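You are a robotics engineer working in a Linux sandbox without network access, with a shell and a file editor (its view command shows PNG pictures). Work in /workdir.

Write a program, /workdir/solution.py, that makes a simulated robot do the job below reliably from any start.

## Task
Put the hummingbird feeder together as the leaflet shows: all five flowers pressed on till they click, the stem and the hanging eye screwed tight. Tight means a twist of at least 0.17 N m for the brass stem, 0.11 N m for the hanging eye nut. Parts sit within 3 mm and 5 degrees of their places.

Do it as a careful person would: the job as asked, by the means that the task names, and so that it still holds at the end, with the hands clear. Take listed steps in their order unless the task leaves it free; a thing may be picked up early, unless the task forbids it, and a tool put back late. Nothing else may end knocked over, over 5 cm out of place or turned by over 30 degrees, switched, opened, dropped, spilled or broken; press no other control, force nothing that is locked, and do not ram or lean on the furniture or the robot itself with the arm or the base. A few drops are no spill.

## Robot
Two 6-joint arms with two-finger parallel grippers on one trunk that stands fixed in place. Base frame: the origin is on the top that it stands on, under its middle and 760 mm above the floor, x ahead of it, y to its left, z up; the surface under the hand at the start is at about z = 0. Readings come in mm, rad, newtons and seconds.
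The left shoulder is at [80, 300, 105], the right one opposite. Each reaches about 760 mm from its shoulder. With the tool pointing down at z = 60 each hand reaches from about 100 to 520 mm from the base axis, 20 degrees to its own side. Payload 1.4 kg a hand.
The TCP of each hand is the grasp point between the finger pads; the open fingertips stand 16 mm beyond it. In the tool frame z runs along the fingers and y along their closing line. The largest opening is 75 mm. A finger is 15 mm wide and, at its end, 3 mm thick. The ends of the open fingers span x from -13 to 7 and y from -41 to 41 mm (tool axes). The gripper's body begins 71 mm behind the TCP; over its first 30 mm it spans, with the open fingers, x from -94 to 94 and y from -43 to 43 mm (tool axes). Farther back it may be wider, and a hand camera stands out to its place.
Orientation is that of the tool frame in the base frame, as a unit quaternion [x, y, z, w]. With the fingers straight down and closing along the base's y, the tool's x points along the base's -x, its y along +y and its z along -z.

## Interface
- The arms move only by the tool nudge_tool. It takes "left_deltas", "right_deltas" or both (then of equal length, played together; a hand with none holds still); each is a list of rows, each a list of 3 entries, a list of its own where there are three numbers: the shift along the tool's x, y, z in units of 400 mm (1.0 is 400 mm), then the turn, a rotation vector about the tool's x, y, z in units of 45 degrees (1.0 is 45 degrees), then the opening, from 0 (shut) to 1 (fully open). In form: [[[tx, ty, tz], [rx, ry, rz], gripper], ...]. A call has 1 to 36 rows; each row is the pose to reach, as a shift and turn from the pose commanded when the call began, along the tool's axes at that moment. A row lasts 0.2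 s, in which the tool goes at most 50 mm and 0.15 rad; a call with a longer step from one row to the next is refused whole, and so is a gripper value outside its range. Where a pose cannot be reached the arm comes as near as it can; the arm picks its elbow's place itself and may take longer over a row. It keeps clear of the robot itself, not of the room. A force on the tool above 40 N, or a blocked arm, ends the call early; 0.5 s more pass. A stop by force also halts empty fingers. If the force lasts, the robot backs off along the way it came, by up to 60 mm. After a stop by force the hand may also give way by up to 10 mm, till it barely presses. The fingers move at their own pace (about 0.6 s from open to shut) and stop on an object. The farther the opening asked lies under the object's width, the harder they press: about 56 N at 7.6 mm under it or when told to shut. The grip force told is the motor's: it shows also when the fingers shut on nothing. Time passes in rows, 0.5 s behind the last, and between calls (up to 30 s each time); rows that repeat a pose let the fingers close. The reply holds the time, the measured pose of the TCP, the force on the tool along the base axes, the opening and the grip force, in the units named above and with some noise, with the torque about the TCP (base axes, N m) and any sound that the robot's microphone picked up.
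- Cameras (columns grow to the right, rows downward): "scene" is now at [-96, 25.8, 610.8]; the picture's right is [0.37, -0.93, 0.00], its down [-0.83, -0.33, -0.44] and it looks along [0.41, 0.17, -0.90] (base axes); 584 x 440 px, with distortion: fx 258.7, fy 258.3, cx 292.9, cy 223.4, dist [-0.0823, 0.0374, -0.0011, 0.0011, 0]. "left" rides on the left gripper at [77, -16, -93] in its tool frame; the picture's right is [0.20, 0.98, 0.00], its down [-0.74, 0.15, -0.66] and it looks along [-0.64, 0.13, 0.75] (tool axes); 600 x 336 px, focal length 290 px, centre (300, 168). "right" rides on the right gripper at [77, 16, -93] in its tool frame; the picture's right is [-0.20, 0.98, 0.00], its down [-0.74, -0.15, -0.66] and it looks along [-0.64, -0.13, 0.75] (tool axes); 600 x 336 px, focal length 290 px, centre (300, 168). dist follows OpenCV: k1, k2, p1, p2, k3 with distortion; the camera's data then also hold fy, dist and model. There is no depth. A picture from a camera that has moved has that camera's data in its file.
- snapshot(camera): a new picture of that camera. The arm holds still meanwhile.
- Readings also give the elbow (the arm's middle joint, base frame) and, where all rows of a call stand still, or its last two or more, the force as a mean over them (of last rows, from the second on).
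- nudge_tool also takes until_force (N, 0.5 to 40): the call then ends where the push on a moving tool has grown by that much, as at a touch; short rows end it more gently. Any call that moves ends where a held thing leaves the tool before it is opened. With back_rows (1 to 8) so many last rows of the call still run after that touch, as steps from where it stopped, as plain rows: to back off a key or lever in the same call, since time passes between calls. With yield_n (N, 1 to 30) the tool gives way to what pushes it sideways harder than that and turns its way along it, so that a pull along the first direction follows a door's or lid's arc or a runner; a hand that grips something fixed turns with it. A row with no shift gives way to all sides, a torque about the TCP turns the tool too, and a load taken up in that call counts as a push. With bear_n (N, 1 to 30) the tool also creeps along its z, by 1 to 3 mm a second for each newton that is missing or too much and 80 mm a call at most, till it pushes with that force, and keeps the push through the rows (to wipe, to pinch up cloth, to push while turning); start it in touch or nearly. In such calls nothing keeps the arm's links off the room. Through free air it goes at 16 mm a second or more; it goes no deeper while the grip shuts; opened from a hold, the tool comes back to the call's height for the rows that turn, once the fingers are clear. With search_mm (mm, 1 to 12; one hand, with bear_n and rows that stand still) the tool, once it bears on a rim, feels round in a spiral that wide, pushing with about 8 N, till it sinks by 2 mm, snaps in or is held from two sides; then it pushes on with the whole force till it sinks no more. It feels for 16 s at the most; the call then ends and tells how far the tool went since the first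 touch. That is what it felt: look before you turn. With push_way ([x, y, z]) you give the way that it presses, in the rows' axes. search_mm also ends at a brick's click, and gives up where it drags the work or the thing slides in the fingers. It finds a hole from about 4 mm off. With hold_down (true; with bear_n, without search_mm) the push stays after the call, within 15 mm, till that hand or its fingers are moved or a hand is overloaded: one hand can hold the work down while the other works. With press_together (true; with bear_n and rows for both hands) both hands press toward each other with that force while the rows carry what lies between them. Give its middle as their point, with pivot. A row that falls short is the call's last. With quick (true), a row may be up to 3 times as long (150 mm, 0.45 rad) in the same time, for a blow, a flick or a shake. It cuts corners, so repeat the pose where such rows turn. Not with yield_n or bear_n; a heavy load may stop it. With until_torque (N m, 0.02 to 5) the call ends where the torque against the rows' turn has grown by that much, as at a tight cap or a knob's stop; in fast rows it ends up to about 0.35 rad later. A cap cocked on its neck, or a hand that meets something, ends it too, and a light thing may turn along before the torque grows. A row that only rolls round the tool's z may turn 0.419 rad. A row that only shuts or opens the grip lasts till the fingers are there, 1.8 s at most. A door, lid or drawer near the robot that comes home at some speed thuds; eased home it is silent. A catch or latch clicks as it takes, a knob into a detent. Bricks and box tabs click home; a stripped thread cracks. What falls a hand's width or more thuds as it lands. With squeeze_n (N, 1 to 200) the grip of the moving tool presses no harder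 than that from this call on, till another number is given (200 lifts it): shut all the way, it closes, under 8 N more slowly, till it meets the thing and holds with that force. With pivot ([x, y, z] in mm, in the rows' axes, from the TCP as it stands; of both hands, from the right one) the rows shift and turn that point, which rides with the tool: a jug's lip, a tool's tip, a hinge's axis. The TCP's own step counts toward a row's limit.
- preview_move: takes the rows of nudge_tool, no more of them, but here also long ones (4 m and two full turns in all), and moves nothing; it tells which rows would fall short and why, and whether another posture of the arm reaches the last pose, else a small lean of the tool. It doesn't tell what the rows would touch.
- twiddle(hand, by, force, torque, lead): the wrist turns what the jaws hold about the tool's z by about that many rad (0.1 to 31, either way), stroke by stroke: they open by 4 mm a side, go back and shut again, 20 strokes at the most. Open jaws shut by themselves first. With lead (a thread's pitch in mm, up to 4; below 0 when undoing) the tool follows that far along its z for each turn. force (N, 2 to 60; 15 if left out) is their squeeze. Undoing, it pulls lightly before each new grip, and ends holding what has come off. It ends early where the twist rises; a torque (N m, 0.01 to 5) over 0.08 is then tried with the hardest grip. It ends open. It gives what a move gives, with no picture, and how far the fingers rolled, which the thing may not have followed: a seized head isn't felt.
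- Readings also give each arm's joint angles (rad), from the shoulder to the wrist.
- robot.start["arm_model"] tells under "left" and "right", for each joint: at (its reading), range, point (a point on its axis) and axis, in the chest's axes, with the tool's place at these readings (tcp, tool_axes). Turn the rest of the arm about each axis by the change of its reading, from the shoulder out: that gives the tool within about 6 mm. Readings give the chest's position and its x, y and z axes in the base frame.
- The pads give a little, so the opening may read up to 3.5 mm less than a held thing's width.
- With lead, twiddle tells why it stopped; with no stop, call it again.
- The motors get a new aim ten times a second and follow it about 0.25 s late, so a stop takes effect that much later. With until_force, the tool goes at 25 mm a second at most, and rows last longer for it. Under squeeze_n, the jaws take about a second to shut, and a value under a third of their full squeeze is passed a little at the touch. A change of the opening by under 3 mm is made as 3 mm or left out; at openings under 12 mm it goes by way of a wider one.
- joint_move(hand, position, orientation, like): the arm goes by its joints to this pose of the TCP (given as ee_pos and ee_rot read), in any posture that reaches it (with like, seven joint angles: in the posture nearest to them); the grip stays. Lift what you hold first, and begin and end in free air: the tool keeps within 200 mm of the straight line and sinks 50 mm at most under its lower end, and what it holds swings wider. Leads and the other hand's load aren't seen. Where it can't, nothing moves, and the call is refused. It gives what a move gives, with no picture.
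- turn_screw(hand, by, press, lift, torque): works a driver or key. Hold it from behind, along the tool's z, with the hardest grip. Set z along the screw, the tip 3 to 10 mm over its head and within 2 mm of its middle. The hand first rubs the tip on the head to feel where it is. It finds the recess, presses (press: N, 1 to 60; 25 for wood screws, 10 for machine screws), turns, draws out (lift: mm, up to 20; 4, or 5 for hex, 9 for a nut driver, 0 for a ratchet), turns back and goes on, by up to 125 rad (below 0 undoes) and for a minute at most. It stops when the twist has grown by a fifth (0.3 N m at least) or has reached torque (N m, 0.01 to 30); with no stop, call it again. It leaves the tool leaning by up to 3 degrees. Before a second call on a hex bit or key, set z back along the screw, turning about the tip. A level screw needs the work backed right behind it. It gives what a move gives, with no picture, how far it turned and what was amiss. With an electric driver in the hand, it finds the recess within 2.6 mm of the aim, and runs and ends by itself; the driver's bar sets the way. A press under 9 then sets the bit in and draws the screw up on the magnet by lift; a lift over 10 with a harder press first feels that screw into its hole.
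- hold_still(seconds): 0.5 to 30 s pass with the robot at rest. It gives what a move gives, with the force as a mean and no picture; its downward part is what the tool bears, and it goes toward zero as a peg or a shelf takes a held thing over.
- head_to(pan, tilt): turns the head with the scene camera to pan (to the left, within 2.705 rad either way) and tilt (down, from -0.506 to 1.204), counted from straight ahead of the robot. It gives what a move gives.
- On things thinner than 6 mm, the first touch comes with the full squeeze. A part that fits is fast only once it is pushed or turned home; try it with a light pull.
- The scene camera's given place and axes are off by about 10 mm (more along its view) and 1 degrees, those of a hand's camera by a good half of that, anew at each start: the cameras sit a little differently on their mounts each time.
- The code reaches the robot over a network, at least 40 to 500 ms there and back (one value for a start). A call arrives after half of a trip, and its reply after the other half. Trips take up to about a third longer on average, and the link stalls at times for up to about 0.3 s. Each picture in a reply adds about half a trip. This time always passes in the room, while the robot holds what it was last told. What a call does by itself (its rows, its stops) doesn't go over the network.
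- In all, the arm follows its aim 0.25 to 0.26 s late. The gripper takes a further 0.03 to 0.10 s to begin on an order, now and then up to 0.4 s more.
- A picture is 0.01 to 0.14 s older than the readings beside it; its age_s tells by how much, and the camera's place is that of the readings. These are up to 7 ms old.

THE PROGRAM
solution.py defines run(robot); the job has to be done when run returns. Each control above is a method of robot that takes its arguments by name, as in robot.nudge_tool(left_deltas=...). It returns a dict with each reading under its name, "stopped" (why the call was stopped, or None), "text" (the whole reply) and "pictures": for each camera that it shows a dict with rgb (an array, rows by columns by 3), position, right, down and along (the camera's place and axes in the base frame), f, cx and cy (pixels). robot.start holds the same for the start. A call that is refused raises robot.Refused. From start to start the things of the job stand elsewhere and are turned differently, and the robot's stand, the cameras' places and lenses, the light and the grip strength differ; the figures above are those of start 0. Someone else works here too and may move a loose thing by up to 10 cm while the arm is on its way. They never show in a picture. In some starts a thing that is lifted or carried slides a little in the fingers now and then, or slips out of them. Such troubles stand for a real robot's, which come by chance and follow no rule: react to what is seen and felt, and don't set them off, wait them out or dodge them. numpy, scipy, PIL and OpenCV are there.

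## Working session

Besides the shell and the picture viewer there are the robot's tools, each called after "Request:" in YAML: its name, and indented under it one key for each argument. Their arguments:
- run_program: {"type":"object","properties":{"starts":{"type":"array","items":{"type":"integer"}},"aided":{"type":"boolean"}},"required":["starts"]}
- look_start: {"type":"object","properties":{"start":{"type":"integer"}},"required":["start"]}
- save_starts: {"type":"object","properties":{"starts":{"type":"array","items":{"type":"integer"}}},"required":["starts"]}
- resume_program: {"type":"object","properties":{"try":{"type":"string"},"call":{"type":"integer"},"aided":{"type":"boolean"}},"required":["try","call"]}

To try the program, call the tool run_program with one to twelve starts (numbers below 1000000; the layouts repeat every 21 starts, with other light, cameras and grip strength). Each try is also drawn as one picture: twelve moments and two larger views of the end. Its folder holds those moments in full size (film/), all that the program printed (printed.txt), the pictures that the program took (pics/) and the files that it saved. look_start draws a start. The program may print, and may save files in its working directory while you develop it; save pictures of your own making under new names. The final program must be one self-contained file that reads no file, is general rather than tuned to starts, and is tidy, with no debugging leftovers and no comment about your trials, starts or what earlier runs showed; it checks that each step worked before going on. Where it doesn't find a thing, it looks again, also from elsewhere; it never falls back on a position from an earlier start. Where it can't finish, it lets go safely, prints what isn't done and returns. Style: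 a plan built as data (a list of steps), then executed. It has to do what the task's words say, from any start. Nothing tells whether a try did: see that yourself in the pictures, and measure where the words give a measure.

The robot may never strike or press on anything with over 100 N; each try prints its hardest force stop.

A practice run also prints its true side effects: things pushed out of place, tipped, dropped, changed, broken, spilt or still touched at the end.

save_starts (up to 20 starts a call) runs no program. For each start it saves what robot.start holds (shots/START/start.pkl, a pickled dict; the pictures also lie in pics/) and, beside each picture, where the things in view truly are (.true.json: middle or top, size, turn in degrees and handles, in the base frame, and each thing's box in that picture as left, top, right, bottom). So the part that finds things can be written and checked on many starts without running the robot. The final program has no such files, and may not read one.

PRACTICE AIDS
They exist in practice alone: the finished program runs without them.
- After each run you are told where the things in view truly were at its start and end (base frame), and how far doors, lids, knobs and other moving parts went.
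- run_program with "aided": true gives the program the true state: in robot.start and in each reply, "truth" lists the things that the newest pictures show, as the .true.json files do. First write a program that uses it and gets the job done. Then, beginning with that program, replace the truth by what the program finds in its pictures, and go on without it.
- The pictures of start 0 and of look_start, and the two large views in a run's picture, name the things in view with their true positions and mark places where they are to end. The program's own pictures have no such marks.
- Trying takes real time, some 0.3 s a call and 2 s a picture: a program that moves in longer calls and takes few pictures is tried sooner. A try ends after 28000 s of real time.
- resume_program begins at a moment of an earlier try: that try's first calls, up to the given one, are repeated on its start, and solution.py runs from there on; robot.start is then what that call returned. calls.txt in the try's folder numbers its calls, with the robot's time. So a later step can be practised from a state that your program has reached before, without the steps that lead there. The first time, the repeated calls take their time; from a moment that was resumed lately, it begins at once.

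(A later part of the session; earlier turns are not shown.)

```bash
cd /workdir; ls; wc -l src/*; cat src/a_base.py src/b_arm.py
```

```text
old
pics
runs
shots
solution.py
src
start0
tools
view
  117 src/a_base.py
  226 src/b_arm.py
  163 src/c_vision.py
  110 src/d_calib.py
  154 src/e_shapes.py
  158 src/f_find.py
  179 src/g_motion.py
  414 src/h_job.py
 1521 total
"""Puts the hummingbird feeder together with the left arm, guided by its hand camera.

The arm first calibrates itself on the parts it sees. Each part is then found by its outline,
picked up, measured in the fingers against its seat in one picture, and set on, pressed or screwed.
"""
from dataclasses import dataclass, field
from functools import lru_cache
from itertools import groupby, product

import cv2
import numpy as np
from scipy import ndimage as ndi
from scipy.spatial import ConvexHull
from scipy.spatial.transform import Rotation

# ---------------------------------------------------------------- geometry (mm, degrees)

UP = np.array([0.0, 0.0, 1.0])


def unit(v):
    v = np.asarray(v, float)
    return v / np.maximum(np.linalg.norm(v, axis=-1, keepdims=True), 1e-12)


def spin(axis, degrees):
    return cv2.Rodrigues(np.radians(degrees) * np.asarray(axis, float))[0]


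def rotvec(matrix):
    return Rotation.from_matrix(matrix).as_rotvec()


def pose(rotation=np.eye(3), position=(0, 0, 0)):
    out = np.eye(4)
    out[:3, :3], out[:3, 3] = rotation, position
    return out


def inverse(t):
    return pose(t[:3, :3].T, -t[:3, :3].T @ t[:3, 3])


def carry(t, points):
    return np.asarray(points, float) @ t[:3, :3].T + t[:3, 3]


def shifted(t, offset):
    return pose(t[:3, :3], t[:3, 3] + offset)


def turned(t, axis, degrees, about):
    r = spin(axis, degrees)
    return pose(r, about - r @ about) @ t


def angle_between(a, b):
    return np.arccos(np.clip((np.trace(a[:3, :3].T @ b[:3, :3]) - 1) / 2, -1, 1))


def between(a, b, share):
    w = rotvec(a[:3, :3].T @ b[:3, :3])
    return pose(a[:3, :3] @ spin(np.degrees(w), share), a[:3, 3] + share * (b[:3, 3] - a[:3, 3]))


def heading(degrees):
    return np.array([np.cos(np.radians(degrees)), np.sin(np.radians(degrees)), 0.0])


def bearing(v):
    return np.degrees(np.arctan2(v[1], v[0]))


def wrap(degrees):
    return (degrees + 180) % 360 - 180


def lean_of(t):
    return np.degrees(np.arccos(np.clip(t[2, 2], -1, 1)))


def righted(t, lean=0.0):
    """The motion about its own origin that leaves a thing with this lean."""
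    axis = np.cross(t[:3, 2], UP) if abs(t[2, 2]) < 1 - 1e-9 else t[:3, 1]
    return turned(np.eye(4), unit(axis), lean_of(t) - lean, t[:3, 3])


def hand_rotation(azimuth, tilt, lean=0.0):
    """Camera facing along the azimuth, fingers tilted forward from straight down."""
    down = np.diag([-1.0, 1.0, -1.0])
    return spin(UP, azimuth) @ spin([0, 1, 0], -tilt) @ spin([1, 0, 0], lean) @ down


def solve(residuals, x, scale, rounds=10):
    """Robust least squares; returns the solution and its residuals."""
    def cost(r):
        return np.log1p((r / scale) ** 2).sum()

    x = np.array(x, float)
    r = residuals(x)
    for _ in range(rounds):
        jac = np.stack([(residuals(x + 1e-4 * e) - r) / 1e-4 for e in np.eye(len(x))], 1)
        weighted = jac / (1 + (r / scale) ** 2)[:, None]
        step = np.linalg.solve(weighted.T @ jac + 1e-9 * np.eye(len(x)), weighted.T @ r)
        for share in (1, 0.4, 0.1):
            trial = residuals(x - share * step)
            if cost(trial) < cost(r):
                break
        else:
            break
        gain = cost(r) - cost(trial)
        x, r = x - share * step, trial
        if gain < 1e-4 * cost(r):
            break
    return x, r


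# ---------------------------------------------------------------- the arm

JOINTS = [0, 1, 3, 4, 5, 6]
FRICTION_LAG = np.array([5, 8, 9, 6.5, 6, 7.5]) * 1e-3
STIFFNESS = np.array([80, 80, 80, 10, 10, 10])
SHAKE = (2.4, -2.2, 2, -1.8, 1.6, -1.4, 1.3, -1.2, 1.1, -1, 0.9, -0.8, 0.7, -0.5, 0)
SHAKE_WAY = np.array([1, 1, -1, 1, 1, 1])
FULL_OPENING = 75.0
TIP = 14.6
CAMERA_MOUNT = pose(Rotation.from_matrix(np.array(
    [[0.2028, 0.9792, 0], [-0.7383, 0.153, -0.6569], [-0.6433, 0.133, 0.754]]).T).as_matrix(),
    [77.4, -15.9, -92.6])
FOCAL, CENTRE = 290.2, np.array([299.5, 167.5])

# What calibration finds: offsets of joints 2 to 6, the base's height, the camera's shift and turn.
OFFSETS, HEIGHT, CAMERA = slice(0, 5), 5, slice(6, 12)
ERROR_SPREAD = np.array([1.0, 1.5, 3, 3, 3, 5, 4, 4, 7, 0.6, 0.6, 0.6])
JOINT_PLAY = np.radians([0.15, 0.05, 0.05, 0.1, 0.18, 0.1])


class Trouble(Exception):
    """A step did not go as it should."""


class Camera:
    def __init__(self, tool, error):
        e = error[CAMERA]
        self.pose = tool @ CAMERA_MOUNT @ pose(spin(e[3:6], 1), e[:3])
        self.position = self.pose[:3, 3]

    def local(self, points):
        return (np.asarray(points, float) - self.position) @ self.pose[:3, :3]

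    def project(self, points):
        p = self.local(points)
        return CENTRE + FOCAL * p[..., :2] / np.maximum(p[..., 2:], 1.0)

    def rays(self, pixels):
        p = (np.asarray(pixels, float) - CENTRE) / FOCAL
        return np.concatenate([p, np.ones_like(p[..., :1])], -1) @ self.pose[:3, :3].T

    def at_height(self, pixels, z):
        rays = self.rays(pixels)
        reach = (z - self.position[2]) / np.minimum(rays[..., 2], -1e-3)
        return self.position + rays * reach[..., None]


class Arm:
    """The left arm, moved by true poses: its calibration stands between them and the motors."""

    def __init__(self, robot):
        self.robot, self.reply = robot, robot.start
        model = robot.start["arm_model"]["left"]
        chest = np.array(robot.start["chest position"])
        self.rest = np.array(model["at"])[JOINTS]
        self.limits = np.array(model["range"])[JOINTS]
        self.points = np.array(model["point"])[JOINTS] + chest
        self.axes = unit(np.array(model["axis"])[JOINTS])
        self.home = pose(Rotation.from_matrix(np.array(model["tool_axes"]).T).as_matrix(),
                         np.array(model["tcp"]) + chest)
        self.error = np.zeros(len(ERROR_SPREAD))
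        self.opening, self.clicks = FULL_OPENING, 0
        self.take_stock()

    def forward(self, q, jacobian=False):
        t, points, axes = np.eye(4), [], []
        for point, axis, angle in zip(self.points, self.axes, np.degrees(q - self.rest)):
            points.append(carry(t, point))
            axes.append(t[:3, :3] @ axis)
            r = spin(axis, angle)
            t = t @ pose(r, point - r @ point)
        t = t @ self.home
        if jacobian:
            return t, np.vstack([np.cross(axes, t[:3, 3] - points).T, 200 * np.array(axes).T])
        return t

    def offsets(self, error):
        return np.radians(np.r_[0, error[OFFSETS]])

    def joints_for(self, target, near=None):
        """Joint readings at which the tool truly has this pose, or None if out of reach."""
        target = shifted(target, -self.error[HEIGHT] * UP)
        if near is None:
            q = self.rest.copy()
            q[0] = -np.radians(self.outward(target[:3, 3]))
        else:
            q = near + self.offsets(self.error)
        for _ in range(40):
            t, jac = self.forward(q, True)
            miss = np.r_[target[:3, 3] - t[:3, 3], 200 * rotvec(target[:3, :3] @ t[:3, :3].T)]
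            if np.abs(miss).max() < 0.01:
                q = q - self.offsets(self.error)
                return q if self.leeway(q) > 0.03 else None
            step = np.linalg.solve(jac.T @ jac + 25 * np.eye(6), jac.T @ miss)
            q = q + step * min(1, 0.4 / np.abs(step).max())
        return None

    def leeway(self, q):
        return min((q - self.limits[:, 0]).min(), (self.limits[:, 1] - q).min())

    def outward(self, point):
        return bearing(np.asarray(point)[:2] - self.points[0, :2])

    def joints(self):
        return np.array(self.reply["left_joint angles"])[JOINTS]

    def read_pose(self):
        return pose(self.forward(self.joints())[:3, :3], self.reply["left_ee_pos"])

    def correct(self, read, q, error=None):
        error = self.error if error is None else error
        true = self.forward(q + self.offsets(error)) @ inverse(self.forward(q)) @ read
        return shifted(true, error[HEIGHT] * UP)

    def pose_at(self, q):
        return shifted(self.forward(q + self.offsets(self.error)), self.error[HEIGHT] * UP)

    def where(self):
        return self.correct(self.read_pose(), self.joints())

    def width(self):
        return self.reply["left_opening"]

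    def twist(self):
        """The clockwise twist in N m: the mean of the reading and of what the wrist's lag tells."""
        return (self.reply["left_moment"][2] + STIFFNESS[5] * (self.joints()[5] - self.aim[5])) / 2

    def take_stock(self):
        """Takes the place where the arm rests for the place it is told to be."""
        self.command, self.lead, self.push = self.read_pose(), np.zeros(6), 0.0
        self.aim = self.joints()
        for _ in range(2):
            t, jac = self.forward(self.aim, True)
            self.aim = self.aim + np.linalg.pinv(jac) @ np.r_[self.command[:3, 3] - t[:3, 3], 0, 0, 0]

    def send(self, rows, **options):
        self.reply = self.robot.nudge_tool(left_deltas=rows, **options)
        self.clicks += "snap" in self.reply["text"]

    def play(self, postures, **options):
        """Sends joint postures as rows of tool poses. Tells whether a stop that was asked for came."""
        poses = [self.command]
        for goal in map(self.forward, postures):
            last = poses[-1]
            count = int(max(np.linalg.norm(goal[:3, 3] - last[:3, 3]) / 45, angle_between(last, goal) / 0.14)) + 1
            poses += [between(last, goal, i / count) for i in range(1, count)] + [goal]
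        for first in range(1, len(poses), 36):
            batch = poses[first:first + 36]
            steps = [inverse(self.command) @ t for t in batch]
            rows = [[(s[:3, 3] / 400).tolist(), (rotvec(s[:3, :3]) / (np.pi / 4)).tolist(),
                     float(self.opening / FULL_OPENING)] for s in steps]
            self.send(rows, **options)
            if self.reply["stopped"]:
                self.take_stock()
                if "until_torque" in options and "torque" in self.reply["stopped"]:
                    return True
                raise Trouble(self.reply["stopped"])
            self.command = batch[-1]
        return False

    def track(self, waypoints, step=30.0, start=None):
        """Joint postures along straight lines through true poses, or None if out of reach."""
        q, postures = self.aim if start is None else start, []
        here = self.pose_at(q)
        for goal in waypoints:
            far = np.linalg.norm(goal[:3, 3] - here[:3, 3])
            count = int(max(far / step, angle_between(here, goal) / min(0.11, step / 120))) + 1
            for i in range(count):
                q = self.joints_for(between(here, goal, (i + 1) / count), q)
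                if q is None:
                    return None
                postures.append(q)
            here = goal
        return postures + [q]

    def follow(self, postures, push=0.0, settle=False, **options):
        """Goes through postures, each joint led by its friction, and comes to push down with so many N.

        Settling shakes the friction off at the end.
        """
        rows = []
        for q, newtons in zip(postures, np.linspace(self.push, push, len(postures) + 1)[1:]):
            self.lead = np.clip(self.lead + (q - self.aim) / 1e-3, -1, 1)
            self.aim = q
            rows.append(q + self.lead * FRICTION_LAG - newtons * self.forward(q, True)[1][2] / 1000 / STIFFNESS)
        if settle:
            rows += [self.aim + a * SHAKE_WAY * FRICTION_LAG for a in SHAKE]
        self.push = push
        stopped = self.play(rows, **options)
        if settle:
            self.take_stock()
        return stopped

    def move(self, *waypoints, step=30.0, **options):
        postures = self.track(waypoints, step)
        if postures is None:
            raise Trouble("a pose is out of reach")
        return self.follow(postures, **options)

    def home_in(self, goal):
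        """Creeps till the readings show the tool right over or at the goal. Gives the pose that was aimed at."""
        aimed = goal
        for _ in range(4):
            self.move(aimed, step=2)
            miss = (goal - self.where())[:3, 3] * [1, 1, 0]
            if np.linalg.norm(miss) < 0.45:
                break
            aimed = shifted(aimed, 0.8 * miss)
        return aimed

    def press(self, newtons):
        self.follow([self.aim] * (2 + int(abs(newtons - self.push) / 3)), newtons)

    def grip(self, opening, **options):
        self.opening = min(opening, FULL_OPENING)
        row = [[0, 0, 0], [0, 0, 0], float(self.opening / FULL_OPENING)]
        self.send([row] * 3, **options)
        return self.width()

    def look(self):
        picture = self.robot.snapshot(camera="left")["pictures"]["left"]
        axes = np.array([picture["right"], picture["down"], picture["along"]]).T
        camera = pose(Rotation.from_matrix(axes).as_matrix(), picture["position"])
        return View(self, picture["rgb"], camera @ inverse(CAMERA_MOUNT))
```

```bash
cd /workdir; cat src/c_vision.py src/d_calib.py src/e_shapes.py
```

```text
# ---------------------------------------------------------------- pictures

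# One finger in the tool frame, y counted from its pad: the edges that the camera sees, and its bulk.
FINGER = np.array([[6.18, 3.12, 14.61], [6.53, 7.57, -11.75], [7.0, 23.16, -50],
                   [6.18, 0, 14.61], [-5.92, 0, 14.61], [-47.68, 2.52, -31]])
FINGER_EDGES = ((0, 1, 8, 1), (1, 2, 10, 1), (3, 4, 3, -1), (4, 5, 14, -1))
FINGER_KNEE = [[6.5, 7.6, -11.8], [6.5, 0, -11.8], [-30, 1.4, -11.8], [-30, 7.6, -11.8]]
FINGER_BULK = (np.array([[6.2, 3.1, TIP], [6.2, 0, TIP], [-5.9, 0, TIP], [-5.9, 3.1, TIP]] + FINGER_KNEE),
               np.array(FINGER_KNEE + [[7, 31, -69], [7, 0, -69], [-82, 3, -69], [-82, 20, -69]]))
PALM = np.array([[x, y, z] for x in (-94, 10) for y in (-45, 45) for z in (-68, -100)])
SIZE = (336, 600)


def sample(image, pixels):
    p = np.asarray(pixels, np.float32)
    values = ndi.map_coordinates(image, [p[..., 1].ravel(), p[..., 0].ravel()], order=1, mode="nearest")
    return values.reshape(p.shape[:-1])


def nearest(image, pixels):
    cols, rows = np.moveaxis(np.clip(np.rint(pixels), 0, [SIZE[1] - 1, SIZE[0] - 1]).astype(int), -1, 0)
    return image[rows, cols]


def covered(mask, pixels):
    return nearest(mask, pixels) > 0


def blur(image, sigma):
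    return cv2.GaussianBlur(image.astype(np.float32), (0, 0), sigma)


def circle(radius, count=32):
    return radius * np.array([heading(a) for a in np.arange(count) * 360 / count])


def paint(pieces, camera, mask=None):
    """The pixels covered by convex pieces."""
    mask = np.zeros(SIZE, np.uint8) if mask is None else mask
    for piece in pieces:
        corners = np.clip(camera.project(piece), -3000, 3000)
        cv2.fillConvexPoly(mask, cv2.convexHull(np.rint(corners * 16).astype(np.int32)), 1, shift=4)
    return mask


def hand_pieces(width):
    return [(piece + [0, width / 2, 0]) * [1, side, 1] for piece in FINGER_BULK for side in (1, -1)] + [PALM]


def find_edges(image, pixels, normals, reach):
    """Where the image rises most steeply along each normal, and how steeply."""
    t = np.arange(-reach - 1, reach + 1.01, 0.5)
    v = sample(image, pixels[:, None] + normals[:, None] * t[None, :, None])
    g = v[:, 2:] - v[:, :-2]
    g, t = 0.25 * g[:, :-2] + 0.5 * g[:, 1:-1] + 0.25 * g[:, 2:], t[2:-2]
    k, i = np.clip(g.argmax(1), 1, len(t) - 2), np.arange(len(pixels))
    a, b, c = g[i, k - 1], g[i, k], g[i, k + 1]
    at = t[k] + 0.5 * np.clip(0.5 * (a - c) / np.minimum(a - 2 * b + c, -1e-9), -0.5, 0.5)
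    return pixels + normals * at[:, None], b * ((b >= a) & (b >= c))


class View:
    """A hand picture with the readings it was taken at. The grey fingers give its white balance."""

    def __init__(self, arm, rgb, read):
        self.arm, self.rgb, self.read = arm, rgb, read
        self.q, self.width = arm.joints(), arm.width()
        self.develop()

    def develop(self):
        hand = paint(hand_pieces(self.width), Camera(np.eye(4), self.arm.error))
        self.hidden = cv2.dilate(hand, np.ones((5, 5), np.uint8)) > 0
        grey = np.median(self.rgb[cv2.erode(hand, np.ones((25, 25), np.uint8)) > 0], axis=0) + 4
        r, g, b = np.moveaxis(blur(self.rgb, 0.6) * (grey.mean() / grey).astype(np.float32), 2, 0)
        self.ratio = {"red": np.log((r + 8) / (g + 8)), "yellow": np.log((g + 8) / (b + 8))}
        self.tint = {colour: 0.9 * np.tanh(ratio / 0.9) for colour, ratio in self.ratio.items()}
        self.channels = r, g, b
        self.mask = {"red": (self.ratio["red"] > 0.55) & (self.ratio["yellow"] < 0.35),
                     "yellow": self.ratio["yellow"] > 0.55}
        self.solid = {colour: ndi.binary_fill_holes(ndi.binary_closing(mask, iterations=2) | mask)
                      for colour, mask in self.mask.items()}

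    def tool(self, error=None):
        return self.arm.correct(self.read, self.q, error)

    def camera(self, error=None):
        return Camera(self.tool(error), self.arm.error if error is None else error)

    def sees(self, pixels):
        inside = (np.abs(pixels - CENTRE) < CENTRE - 2).all(-1)
        return inside & ~covered(self.hidden, pixels)


def round_spots(view, image, within, z, radius, ring):
    """Level round spots at height z that are brighter than all round them: centres and contrasts."""
    camera = view.camera()
    bump = blur(image, 1.3) - blur(image, 4.0)
    rows, cols = np.nonzero((bump == ndi.maximum_filter(bump, 5)) & (bump > 0.03) & within)
    centres = camera.at_height(np.c_[cols, rows], z)
    centres = centres[np.linalg.norm(centres - camera.position, axis=1) < 450]
    grid = np.c_[np.mgrid[-1:1.01:0.125, -1:1.01:0.125].reshape(2, -1).T * ring, np.zeros(289)]
    grid = grid[np.linalg.norm(grid, axis=1) < ring]
    core, contrast = np.linalg.norm(grid, axis=1) < 0.6 * radius, np.zeros(0)
    for _ in range(4 if len(centres) else 0):
        inner = sample(image, camera.project(centres[:, None] + grid))
        outer = sample(image, camera.project(centres[:, None] + circle(ring, 16)))
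        level, peak = np.median(outer, axis=1), inner[:, core].mean(1)
        w = np.clip((inner - level[:, None]) / np.maximum(peak - level, 1e-3)[:, None] - 0.3, 0, 0.5) + 1e-9
        centres = centres + w @ grid / w.sum(1)[:, None]
        contrast = peak - np.sort(outer, axis=1)[:, -2]
    keep = []
    for i in np.argsort(-contrast):
        apart = all(np.linalg.norm(centres[i] - centres[j]) > ring for j in keep)
        if apart and view.sees(camera.project(centres[i] + circle(radius, 8))).all():
            keep.append(i)
    return centres[keep], contrast[keep]


# ---------------------------------------------------------------- marks on the parts

TRAY_FLOOR = 4.0
EYE_Z = 14.5
SPIGOT_Z, SPIGOT_RING = 20.5, 51.0


def flower_eyes(view, z):
    """Centres of orange discs at height z that have yellow petals all round."""
    yellow = view.mask["yellow"]
    centres, contrast = round_spots(view, view.ratio["red"], view.solid["yellow"], z, 4.4, 7.5)
    centres = centres[contrast > 0.2]
    petals = view.camera().project(centres[:, None] + circle(11, 16))
    seen = view.sees(petals)
    return centres[(covered(yellow, petals) & seen).sum(1) > 0.85 * seen.sum(1)]


def dark_dots(view, z):
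    """Centres and contrasts of dark dots on red at height z, such as the spigots' bores."""
    dark = -np.log(blur(view.rgb[..., 0], 0.5) + 20)
    dots, contrast = round_spots(view, dark, ndi.binary_erosion(view.solid["red"], iterations=2), z, 2.2, 3.9)
    return dots[contrast > 0.06], contrast[contrast > 0.06]


def spigot_dots(view, z, slack):
    """The dark dots at height z that make the cover's ring of five."""
    dots, contrast = dark_dots(view, z)
    best, found = 0, np.zeros((0, 3))
    for a in dots:
        for b in dots:
            for apart in (72, 144):
                chord = np.linalg.norm(b - a)
                if abs(chord / (2 * SPIGOT_RING * np.sin(np.radians(apart / 2))) - 1) > slack / 40:
                    continue
                centre = (a + b) / 2 + np.cross(UP, b - a) / 2 / np.tan(np.radians(apart / 2))
                ring = centre + np.array([spin(UP, 72 * k) @ (a - centre) for k in range(5)])
                gaps = np.linalg.norm(ring[:, None] - dots, axis=2)
                hit = gaps.min(1) < slack
                on_red = covered(view.solid["red"], view.camera().project(centre + circle(35, 12))).mean()
                score = (np.minimum(contrast[gaps.argmin(1)], 0.3) + 0.3 - 0.1 * gaps.min(1) / slack)[hit].sum()
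                if hit.sum() >= 3 and on_red > 0.5 and score > best:
                    best, found = score, dots[gaps.argmin(1)[hit]]
    return found


# ---------------------------------------------------------------- calibration

def finger_outline(width, camera):
    """Points on the open fingers' outline in the tool frame, their pixels and outward normals."""
    points, ways = [], []
    for side in (1, -1):
        corners = (FINGER + [0, width / 2, 0]) * [1, side, 1]
        for a, b, count, sense in FINGER_EDGES:
            share = (np.arange(count) + 0.8) / (count + 0.6)
            points.append(corners[a] + share[:, None] * (corners[b] - corners[a]))
            ways.append(np.tile((corners[b] - corners[a]) * side * sense, (count, 1)))
    points = np.concatenate(points)
    pixels = camera.project(points)
    along = unit(camera.project(points + 1e-3 * np.concatenate(ways)) - pixels)
    return points, pixels, np.c_[along[:, 1], -along[:, 0]]


def finger_misfit(edges, error):
    miss = Camera(np.eye(4), error).project(edges[:, :3]) - edges[:, 3:5]
    return (miss * edges[:, 5:]).sum(1) * min(1, np.sqrt(40 / len(edges)))


def fit_mount(views):
    """Finds the camera's place on the hand from the fingers. Returns it and the edges used."""
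    images = [np.log(blur(v.rgb[..., 0], 0.6) + 25) for v in views]
    soft = [blur(image, 1.5) for image in images[:4]]
    grid = np.mgrid[-14:14.1, -14:14.1].reshape(2, -1).T
    best, error = -np.inf, None
    for depth in range(-24, 25, 4):
        trial = np.zeros(len(ERROR_SPREAD))
        trial[CAMERA][2] = depth
        camera, total = Camera(np.eye(4), trial), 0
        for view, image in zip(views, soft):
            points, pixels, normals = finger_outline(view.width, camera)
            moved = pixels - grid[:, None] * FOCAL / camera.local(points)[None, :, 2:]
            rise = sample(image, moved + 2 * normals) - sample(image, moved - 2 * normals)
            total = total + np.clip(rise, -0.1, 0.25).sum(1)
        if total.max() > best:
            trial[CAMERA][:2] = grid[total.argmax()]
            best, error = total.max(), trial
    for reach in (6, 4, 2, 2):
        found = []
        for view, image in zip(views, images):
            points, pixels, normals = finger_outline(view.width, Camera(np.eye(4), error))
            pixels, rise = find_edges(image, pixels, normals, reach)
            found.append(np.c_[points, pixels, normals][rise > 0.04])
        edges = np.concatenate(found)
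        error, _ = solve(lambda e: np.r_[finger_misfit(edges, e), 0.3 * e / ERROR_SPREAD], error, 0.5, 5)
    return error, edges


def group(points, gate):
    """Labels points so that those of one height within the gate of a group's middle share a label."""
    labels, middles = np.zeros(len(points), int), []
    for i, p in enumerate(points):
        gaps = [np.linalg.norm((p - m) * [1, 1, 100]) for m in middles]
        if not gaps or min(gaps) > gate:
            labels[i] = len(middles)
            middles.append(p)
        else:
            labels[i] = np.argmin(gaps)
            middles[labels[i]] = points[:i + 1][labels[:i + 1] == labels[i]].mean(0)
    return labels, np.array(middles)


def whitening(view, points, noise):
    """Weights for a view's pixel errors that allow for the play in the arm's joints."""
    camera, tcp = view.camera(), view.tool()[:3, 3]
    _, jac = view.arm.forward(view.q, True)
    moves = [camera.project(points + play * (j[:3] + np.cross(j[3:] / 200, points - tcp))) - camera.project(points)
             for j, play in zip(jac.T, JOINT_PLAY)]
    moves = np.reshape(moves, (6, -1))
    values, vectors = np.linalg.eigh(moves.T @ moves + noise ** 2 * np.eye(2 * len(points)))
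    return vectors / np.sqrt(values) @ vectors.T


def calibrate(arm, views):
    """Finds the errors with which flower eyes and spigot dots stay put from view to view.

    Returns how many sightings agree with that.
    """
    arm.error, edges = fit_mount(views)
    count = len(arm.error)
    for gate, noise in ((22, 1.5), (8, 0.3), (4, 0.1)):
        seen = []
        for view in views:
            view.develop()
            points = np.r_[flower_eyes(view, TRAY_FLOOR + EYE_Z), spigot_dots(view, SPIGOT_Z, min(gate, 7))]
            if len(points):
                seen.append((view, points, view.camera().project(points), whitening(view, points, noise)))
        if len(seen) < 3:
            return 0
        labels, marks = group(np.concatenate([s[1] for s in seen]), gate)
        labels = np.split(labels, np.cumsum([len(s[1]) for s in seen])[:-1])
        pairs = {(a, b) for own in labels for a in own for b in own if a < b and min(marks[[a, b], 2]) > SPIGOT_Z - 1}
        a, b = np.array(sorted(pairs), int).reshape(-1, 2).T
        chords = 2 * SPIGOT_RING * np.sin(np.radians(np.where(np.linalg.norm(marks[a] - marks[b], axis=1) < 78, 36, 72)))

        def residuals(x):
            error, places = x[:count], np.c_[x[count:].reshape(-1, 2), marks[:, 2]]
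            misses = [weights @ (view.camera(error).project(places[own]) - pixels).ravel()
                      for (view, _, pixels, weights), own in zip(seen, labels)]
            return np.r_[np.concatenate(misses), (np.linalg.norm(places[a] - places[b], axis=1) - chords) / noise,
                         finger_misfit(edges, error) / 0.25, error / ERROR_SPREAD]

        x, r = solve(residuals, np.r_[arm.error, marks[:, :2].ravel()], 4.0, 8)
        arm.error, labels = x[:count], np.concatenate(labels)
    return ((np.abs(r[:2 * len(labels)]).reshape(-1, 2).max(1) < 3.5) & (np.bincount(labels)[labels] > 1)).sum()


# ---------------------------------------------------------------- the parts' shapes

def lathe(*rings):
    """A convex turned piece from (height, radius) pairs."""
    return np.concatenate([circle(r, 72 if r > 40 else 24) + h * UP for h, r in rings])


def hoop(height, radius, wire):
    """An upright ring in the plane y = 0, as short convex pieces."""
    ball = np.r_[circle(wire, 8), circle(wire, 8)[:, [0, 2, 1]], circle(wire, 8)[:, [2, 0, 1]]]
    nodes = circle(radius, 12)[:, [0, 2, 1]] + height * UP
    return [np.r_[ball + a, ball + b] for a, b in zip(nodes, np.roll(nodes, 1, 0))]


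@dataclass
class Shape:
    """Layers of one colour each, the foremost first, the angle at which it repeats, and its round marks."""
    layers: list
    period: float = 0.0
    marks: dict = field(default_factory=dict)

    def pieces(self, t=np.eye(4)):
        return [carry(t, piece) for _, pieces in self.layers for piece in pieces]


SHAPES = {
    "basin": Shape([("yellow", [lathe((38, 3.7), (69, 3.7))]), ("red", [lathe((3, 11.5), (36.7, 11.5))])]),
    "cover": Shape([("red", [lathe((0, 79.1), (8.1, 79.1), (11.5, 76.3)), lathe((11, 14.3), (30, 14.3))])],
                   72, {"dot": circle(SPIGOT_RING, 5) + SPIGOT_Z * UP}),
    "flower": Shape([("yellow", [lathe((0, 10.3), (14, 10.3))]
                      + [lathe((14, 6.7), (16.6, 6.7)) + p for p in circle(9.95, 6)])], 60,
                    {"eye": EYE_Z * UP[None]}),
    "stem": Shape([("yellow", [lathe((0, 12.4), (14.6, 12.4), (19.6, 5.6)), lathe((19, 4.75), (52, 4.75)),
                               lathe((51.6, 4.75), (55.3, 10.9), (59.5, 10.9)), lathe((59, 2.8), (97.6, 2.8))])]),
    "cup": Shape([("red", [lathe((0, 17.3), (5.9, 21.6), (9, 22.4), (24.5, 22.8)), lathe((20, 7.5), (27.5, 7.5))])]),
    "nut": Shape([("yellow", [lathe((0, 11.75), (12.3, 11.75), (16, 3))] + hoop(27, 10.9, 1.9))], 180),
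}


# ---------------------------------------------------------------- fitting shapes to pictures

def outline(view, camera, shape, t, screens=()):
    """For each layer: its colour, the visible points of its outline and their inward normals."""
    front, layers = paint(screens, camera), []
    for colour, pieces in shape.layers:
        pieces = [carry(t, piece) for piece in pieces]
        points, normals = [], []
        for piece in pieces:
            pixels = camera.project(piece)
            hull = cv2.convexHull(pixels.astype(np.float32), returnPoints=False)[:, 0]
            hull = np.r_[hull, hull[0]]
            sides = np.diff(pixels[hull], axis=0)
            length = np.r_[0, np.cumsum(np.linalg.norm(sides, axis=1))]
            at = np.arange(0.5, length[-1], max(2.0, length[-1] / 160))
            points.append(np.stack([np.interp(at, length, piece[hull, i]) for i in range(3)], 1))
            normals.append(unit(sides[np.searchsorted(length, at) - 1, ::-1]) * [-1, 1])
        points, normals = np.concatenate(points), np.concatenate(normals)
        pixels = camera.project(points)
        keep = ~covered(front, pixels + 2 * normals) & view.sees(pixels - normals) & view.sees(pixels + normals)
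        front = paint(pieces, camera, front)
        keep &= ~covered(front, pixels - 2 * normals)
        layers.append((colour, points[keep], normals[keep]))
    return layers


def colour_edges(view, colour, pixels, normals, reach):
    """Where the colour sets in along each normal, and whether it does so clearly."""
    rough, rise = find_edges(view.tint[colour], pixels, normals, reach)
    t = np.arange(-3, 3.01, 0.5)
    line = rough[:, None] + normals[:, None] * t[None, :, None]
    profile = np.stack([sample(channel, line) for channel in view.channels], -1)
    level = np.einsum("ntc,nc->nt", profile, unit(profile[:, -3] - profile[:, 2]))
    weight = np.maximum(np.diff(level, axis=1)[:, 2:-2], 0) ** 3 + 1e-9
    edges = rough + normals * (weight @ (t[2:-3] + 0.25) / weight.sum(1))[:, None]
    return edges, (rise > 0.035) & (sample(view.ratio[colour], edges + 1.5 * normals) > 0.3)


def slide(views, shape, guess, reach, ways=np.eye(3)[:2], screens=()):
    """Shifts a shape to where its colours are most plainly inside its outline; gives that and a score."""
    steps = np.linspace(-reach, reach, 2 * int(min(reach / 1.3, 12)) + 1)
    grid = np.stack(np.meshgrid(steps, steps), -1).reshape(-1, 2) @ ways
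    score = -1e-3 * np.linalg.norm(grid, axis=1)
    for view in views:
        camera = view.camera()
        for colour, points, normals in outline(view, camera, shape, guess, screens):
            pixels = camera.project(points[::2] + grid[:, None])
            inner, outer = (nearest(view.tint[colour], pixels + gap * normals[::2]) for gap in (2, -2))
            score = score + (np.clip(inner - outer, -0.1, 0.3) - 0.1).sum(1)
    return shifted(guess, grid[score.argmax()]), score.max()


def sight_marks(view, shape, t, screens):
    """The shape's marks that are in sight, as (sort, index, pixel), and its turn that matches them."""
    camera, seen, turn = view.camera(), [], 0.0
    front = paint(screens, camera)
    for sort, marks in shape.marks.items() if lean_of(t) < 20 else ():
        z = carry(t, marks)[:, 2].mean()
        pixels = camera.project(dark_dots(view, z)[0] if sort == "dot" else flower_eyes(view, z))
        for pixel in pixels[~covered(front, pixels)]:
            eye, ray = carry(inverse(t), camera.position), camera.rays(pixel) @ t[:3, :3]
            place = eye + ray * (marks[0, 2] - eye[2]) / ray[2]
            if abs(np.linalg.norm(place[:2]) - np.linalg.norm(marks[0, :2])) < 4:
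                seen.append((sort, place, pixel))
    if seen and "dot" in shape.marks:
        phases = np.array([5 * bearing(place) for _, place, _ in seen])
        turn = wrap(phases[(np.abs(wrap(phases - phases[:, None])) < 25).sum(1).argmax()]) / 5
    gaps = [np.linalg.norm(shape.marks[sort] - spin(UP, -turn) @ place, axis=1) for sort, place, _ in seen]
    return [(sort, gap.argmin(), pixel) for (sort, _, pixel), gap in zip(seen, gaps) if gap.min() < 5], turn


@dataclass
class Fit:
    """A pose, the share of the outline that has an edge there, and the marks seen as (sort, index)."""
    pose: np.ndarray
    support: float = 0.0
    marks: tuple = ()


def fit(view, shape, t, spread, pivot=np.zeros(3), axes=np.eye(3), screens=()):
    """Moves a shape till its outline lies on the view's colour edges and its marks on those seen.

    The spread tells how far its pivot may be off along and about the axes (0: not at all).
    """
    spread, camera, marks = np.array(spread, float), view.camera(), []
    free, pivot = np.nonzero(spread)[0], carry(t, pivot)

    def placed(x):
        full = np.zeros(6)
        full[free] = x
        return shifted(turned(t, axes @ full[3:], 1, pivot), axes @ full[:3])

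    def residuals(x):
        miss = camera.project(carry(placed(x), found[:, :3])) - found[:, 3:5]
        return np.r_[(miss * found[:, 5:]).sum(1), x / spread[free]]

    x = np.zeros(len(free))
    for stage, reach in enumerate((4, 3, 2, 2)):
        if stage == 2:
            marks, turn = sight_marks(view, shape, placed(x), screens)
            t = t @ pose(spin(UP, turn))
        found, total = [], 0
        for colour, points, normals in outline(view, camera, shape, placed(x), screens):
            edges, good = colour_edges(view, colour, camera.project(points), normals, reach)
            found.append(np.c_[carry(inverse(placed(x)), points), edges, normals][good])
            total += len(points)
        count = sum(map(len, found))
        if count < 12:
            return Fit(t)
        found = np.concatenate(found + [[np.r_[shape.marks[sort][index], pixel, way] for way in np.eye(2)] * 12
                                        for sort, index, pixel in marks])
        x, r = solve(residuals, x, 0.3 * reach, 5)
    return Fit(placed(x), (np.abs(r[:count]) < 1.2).sum() / total, tuple(mark[:2] for mark in marks))
```

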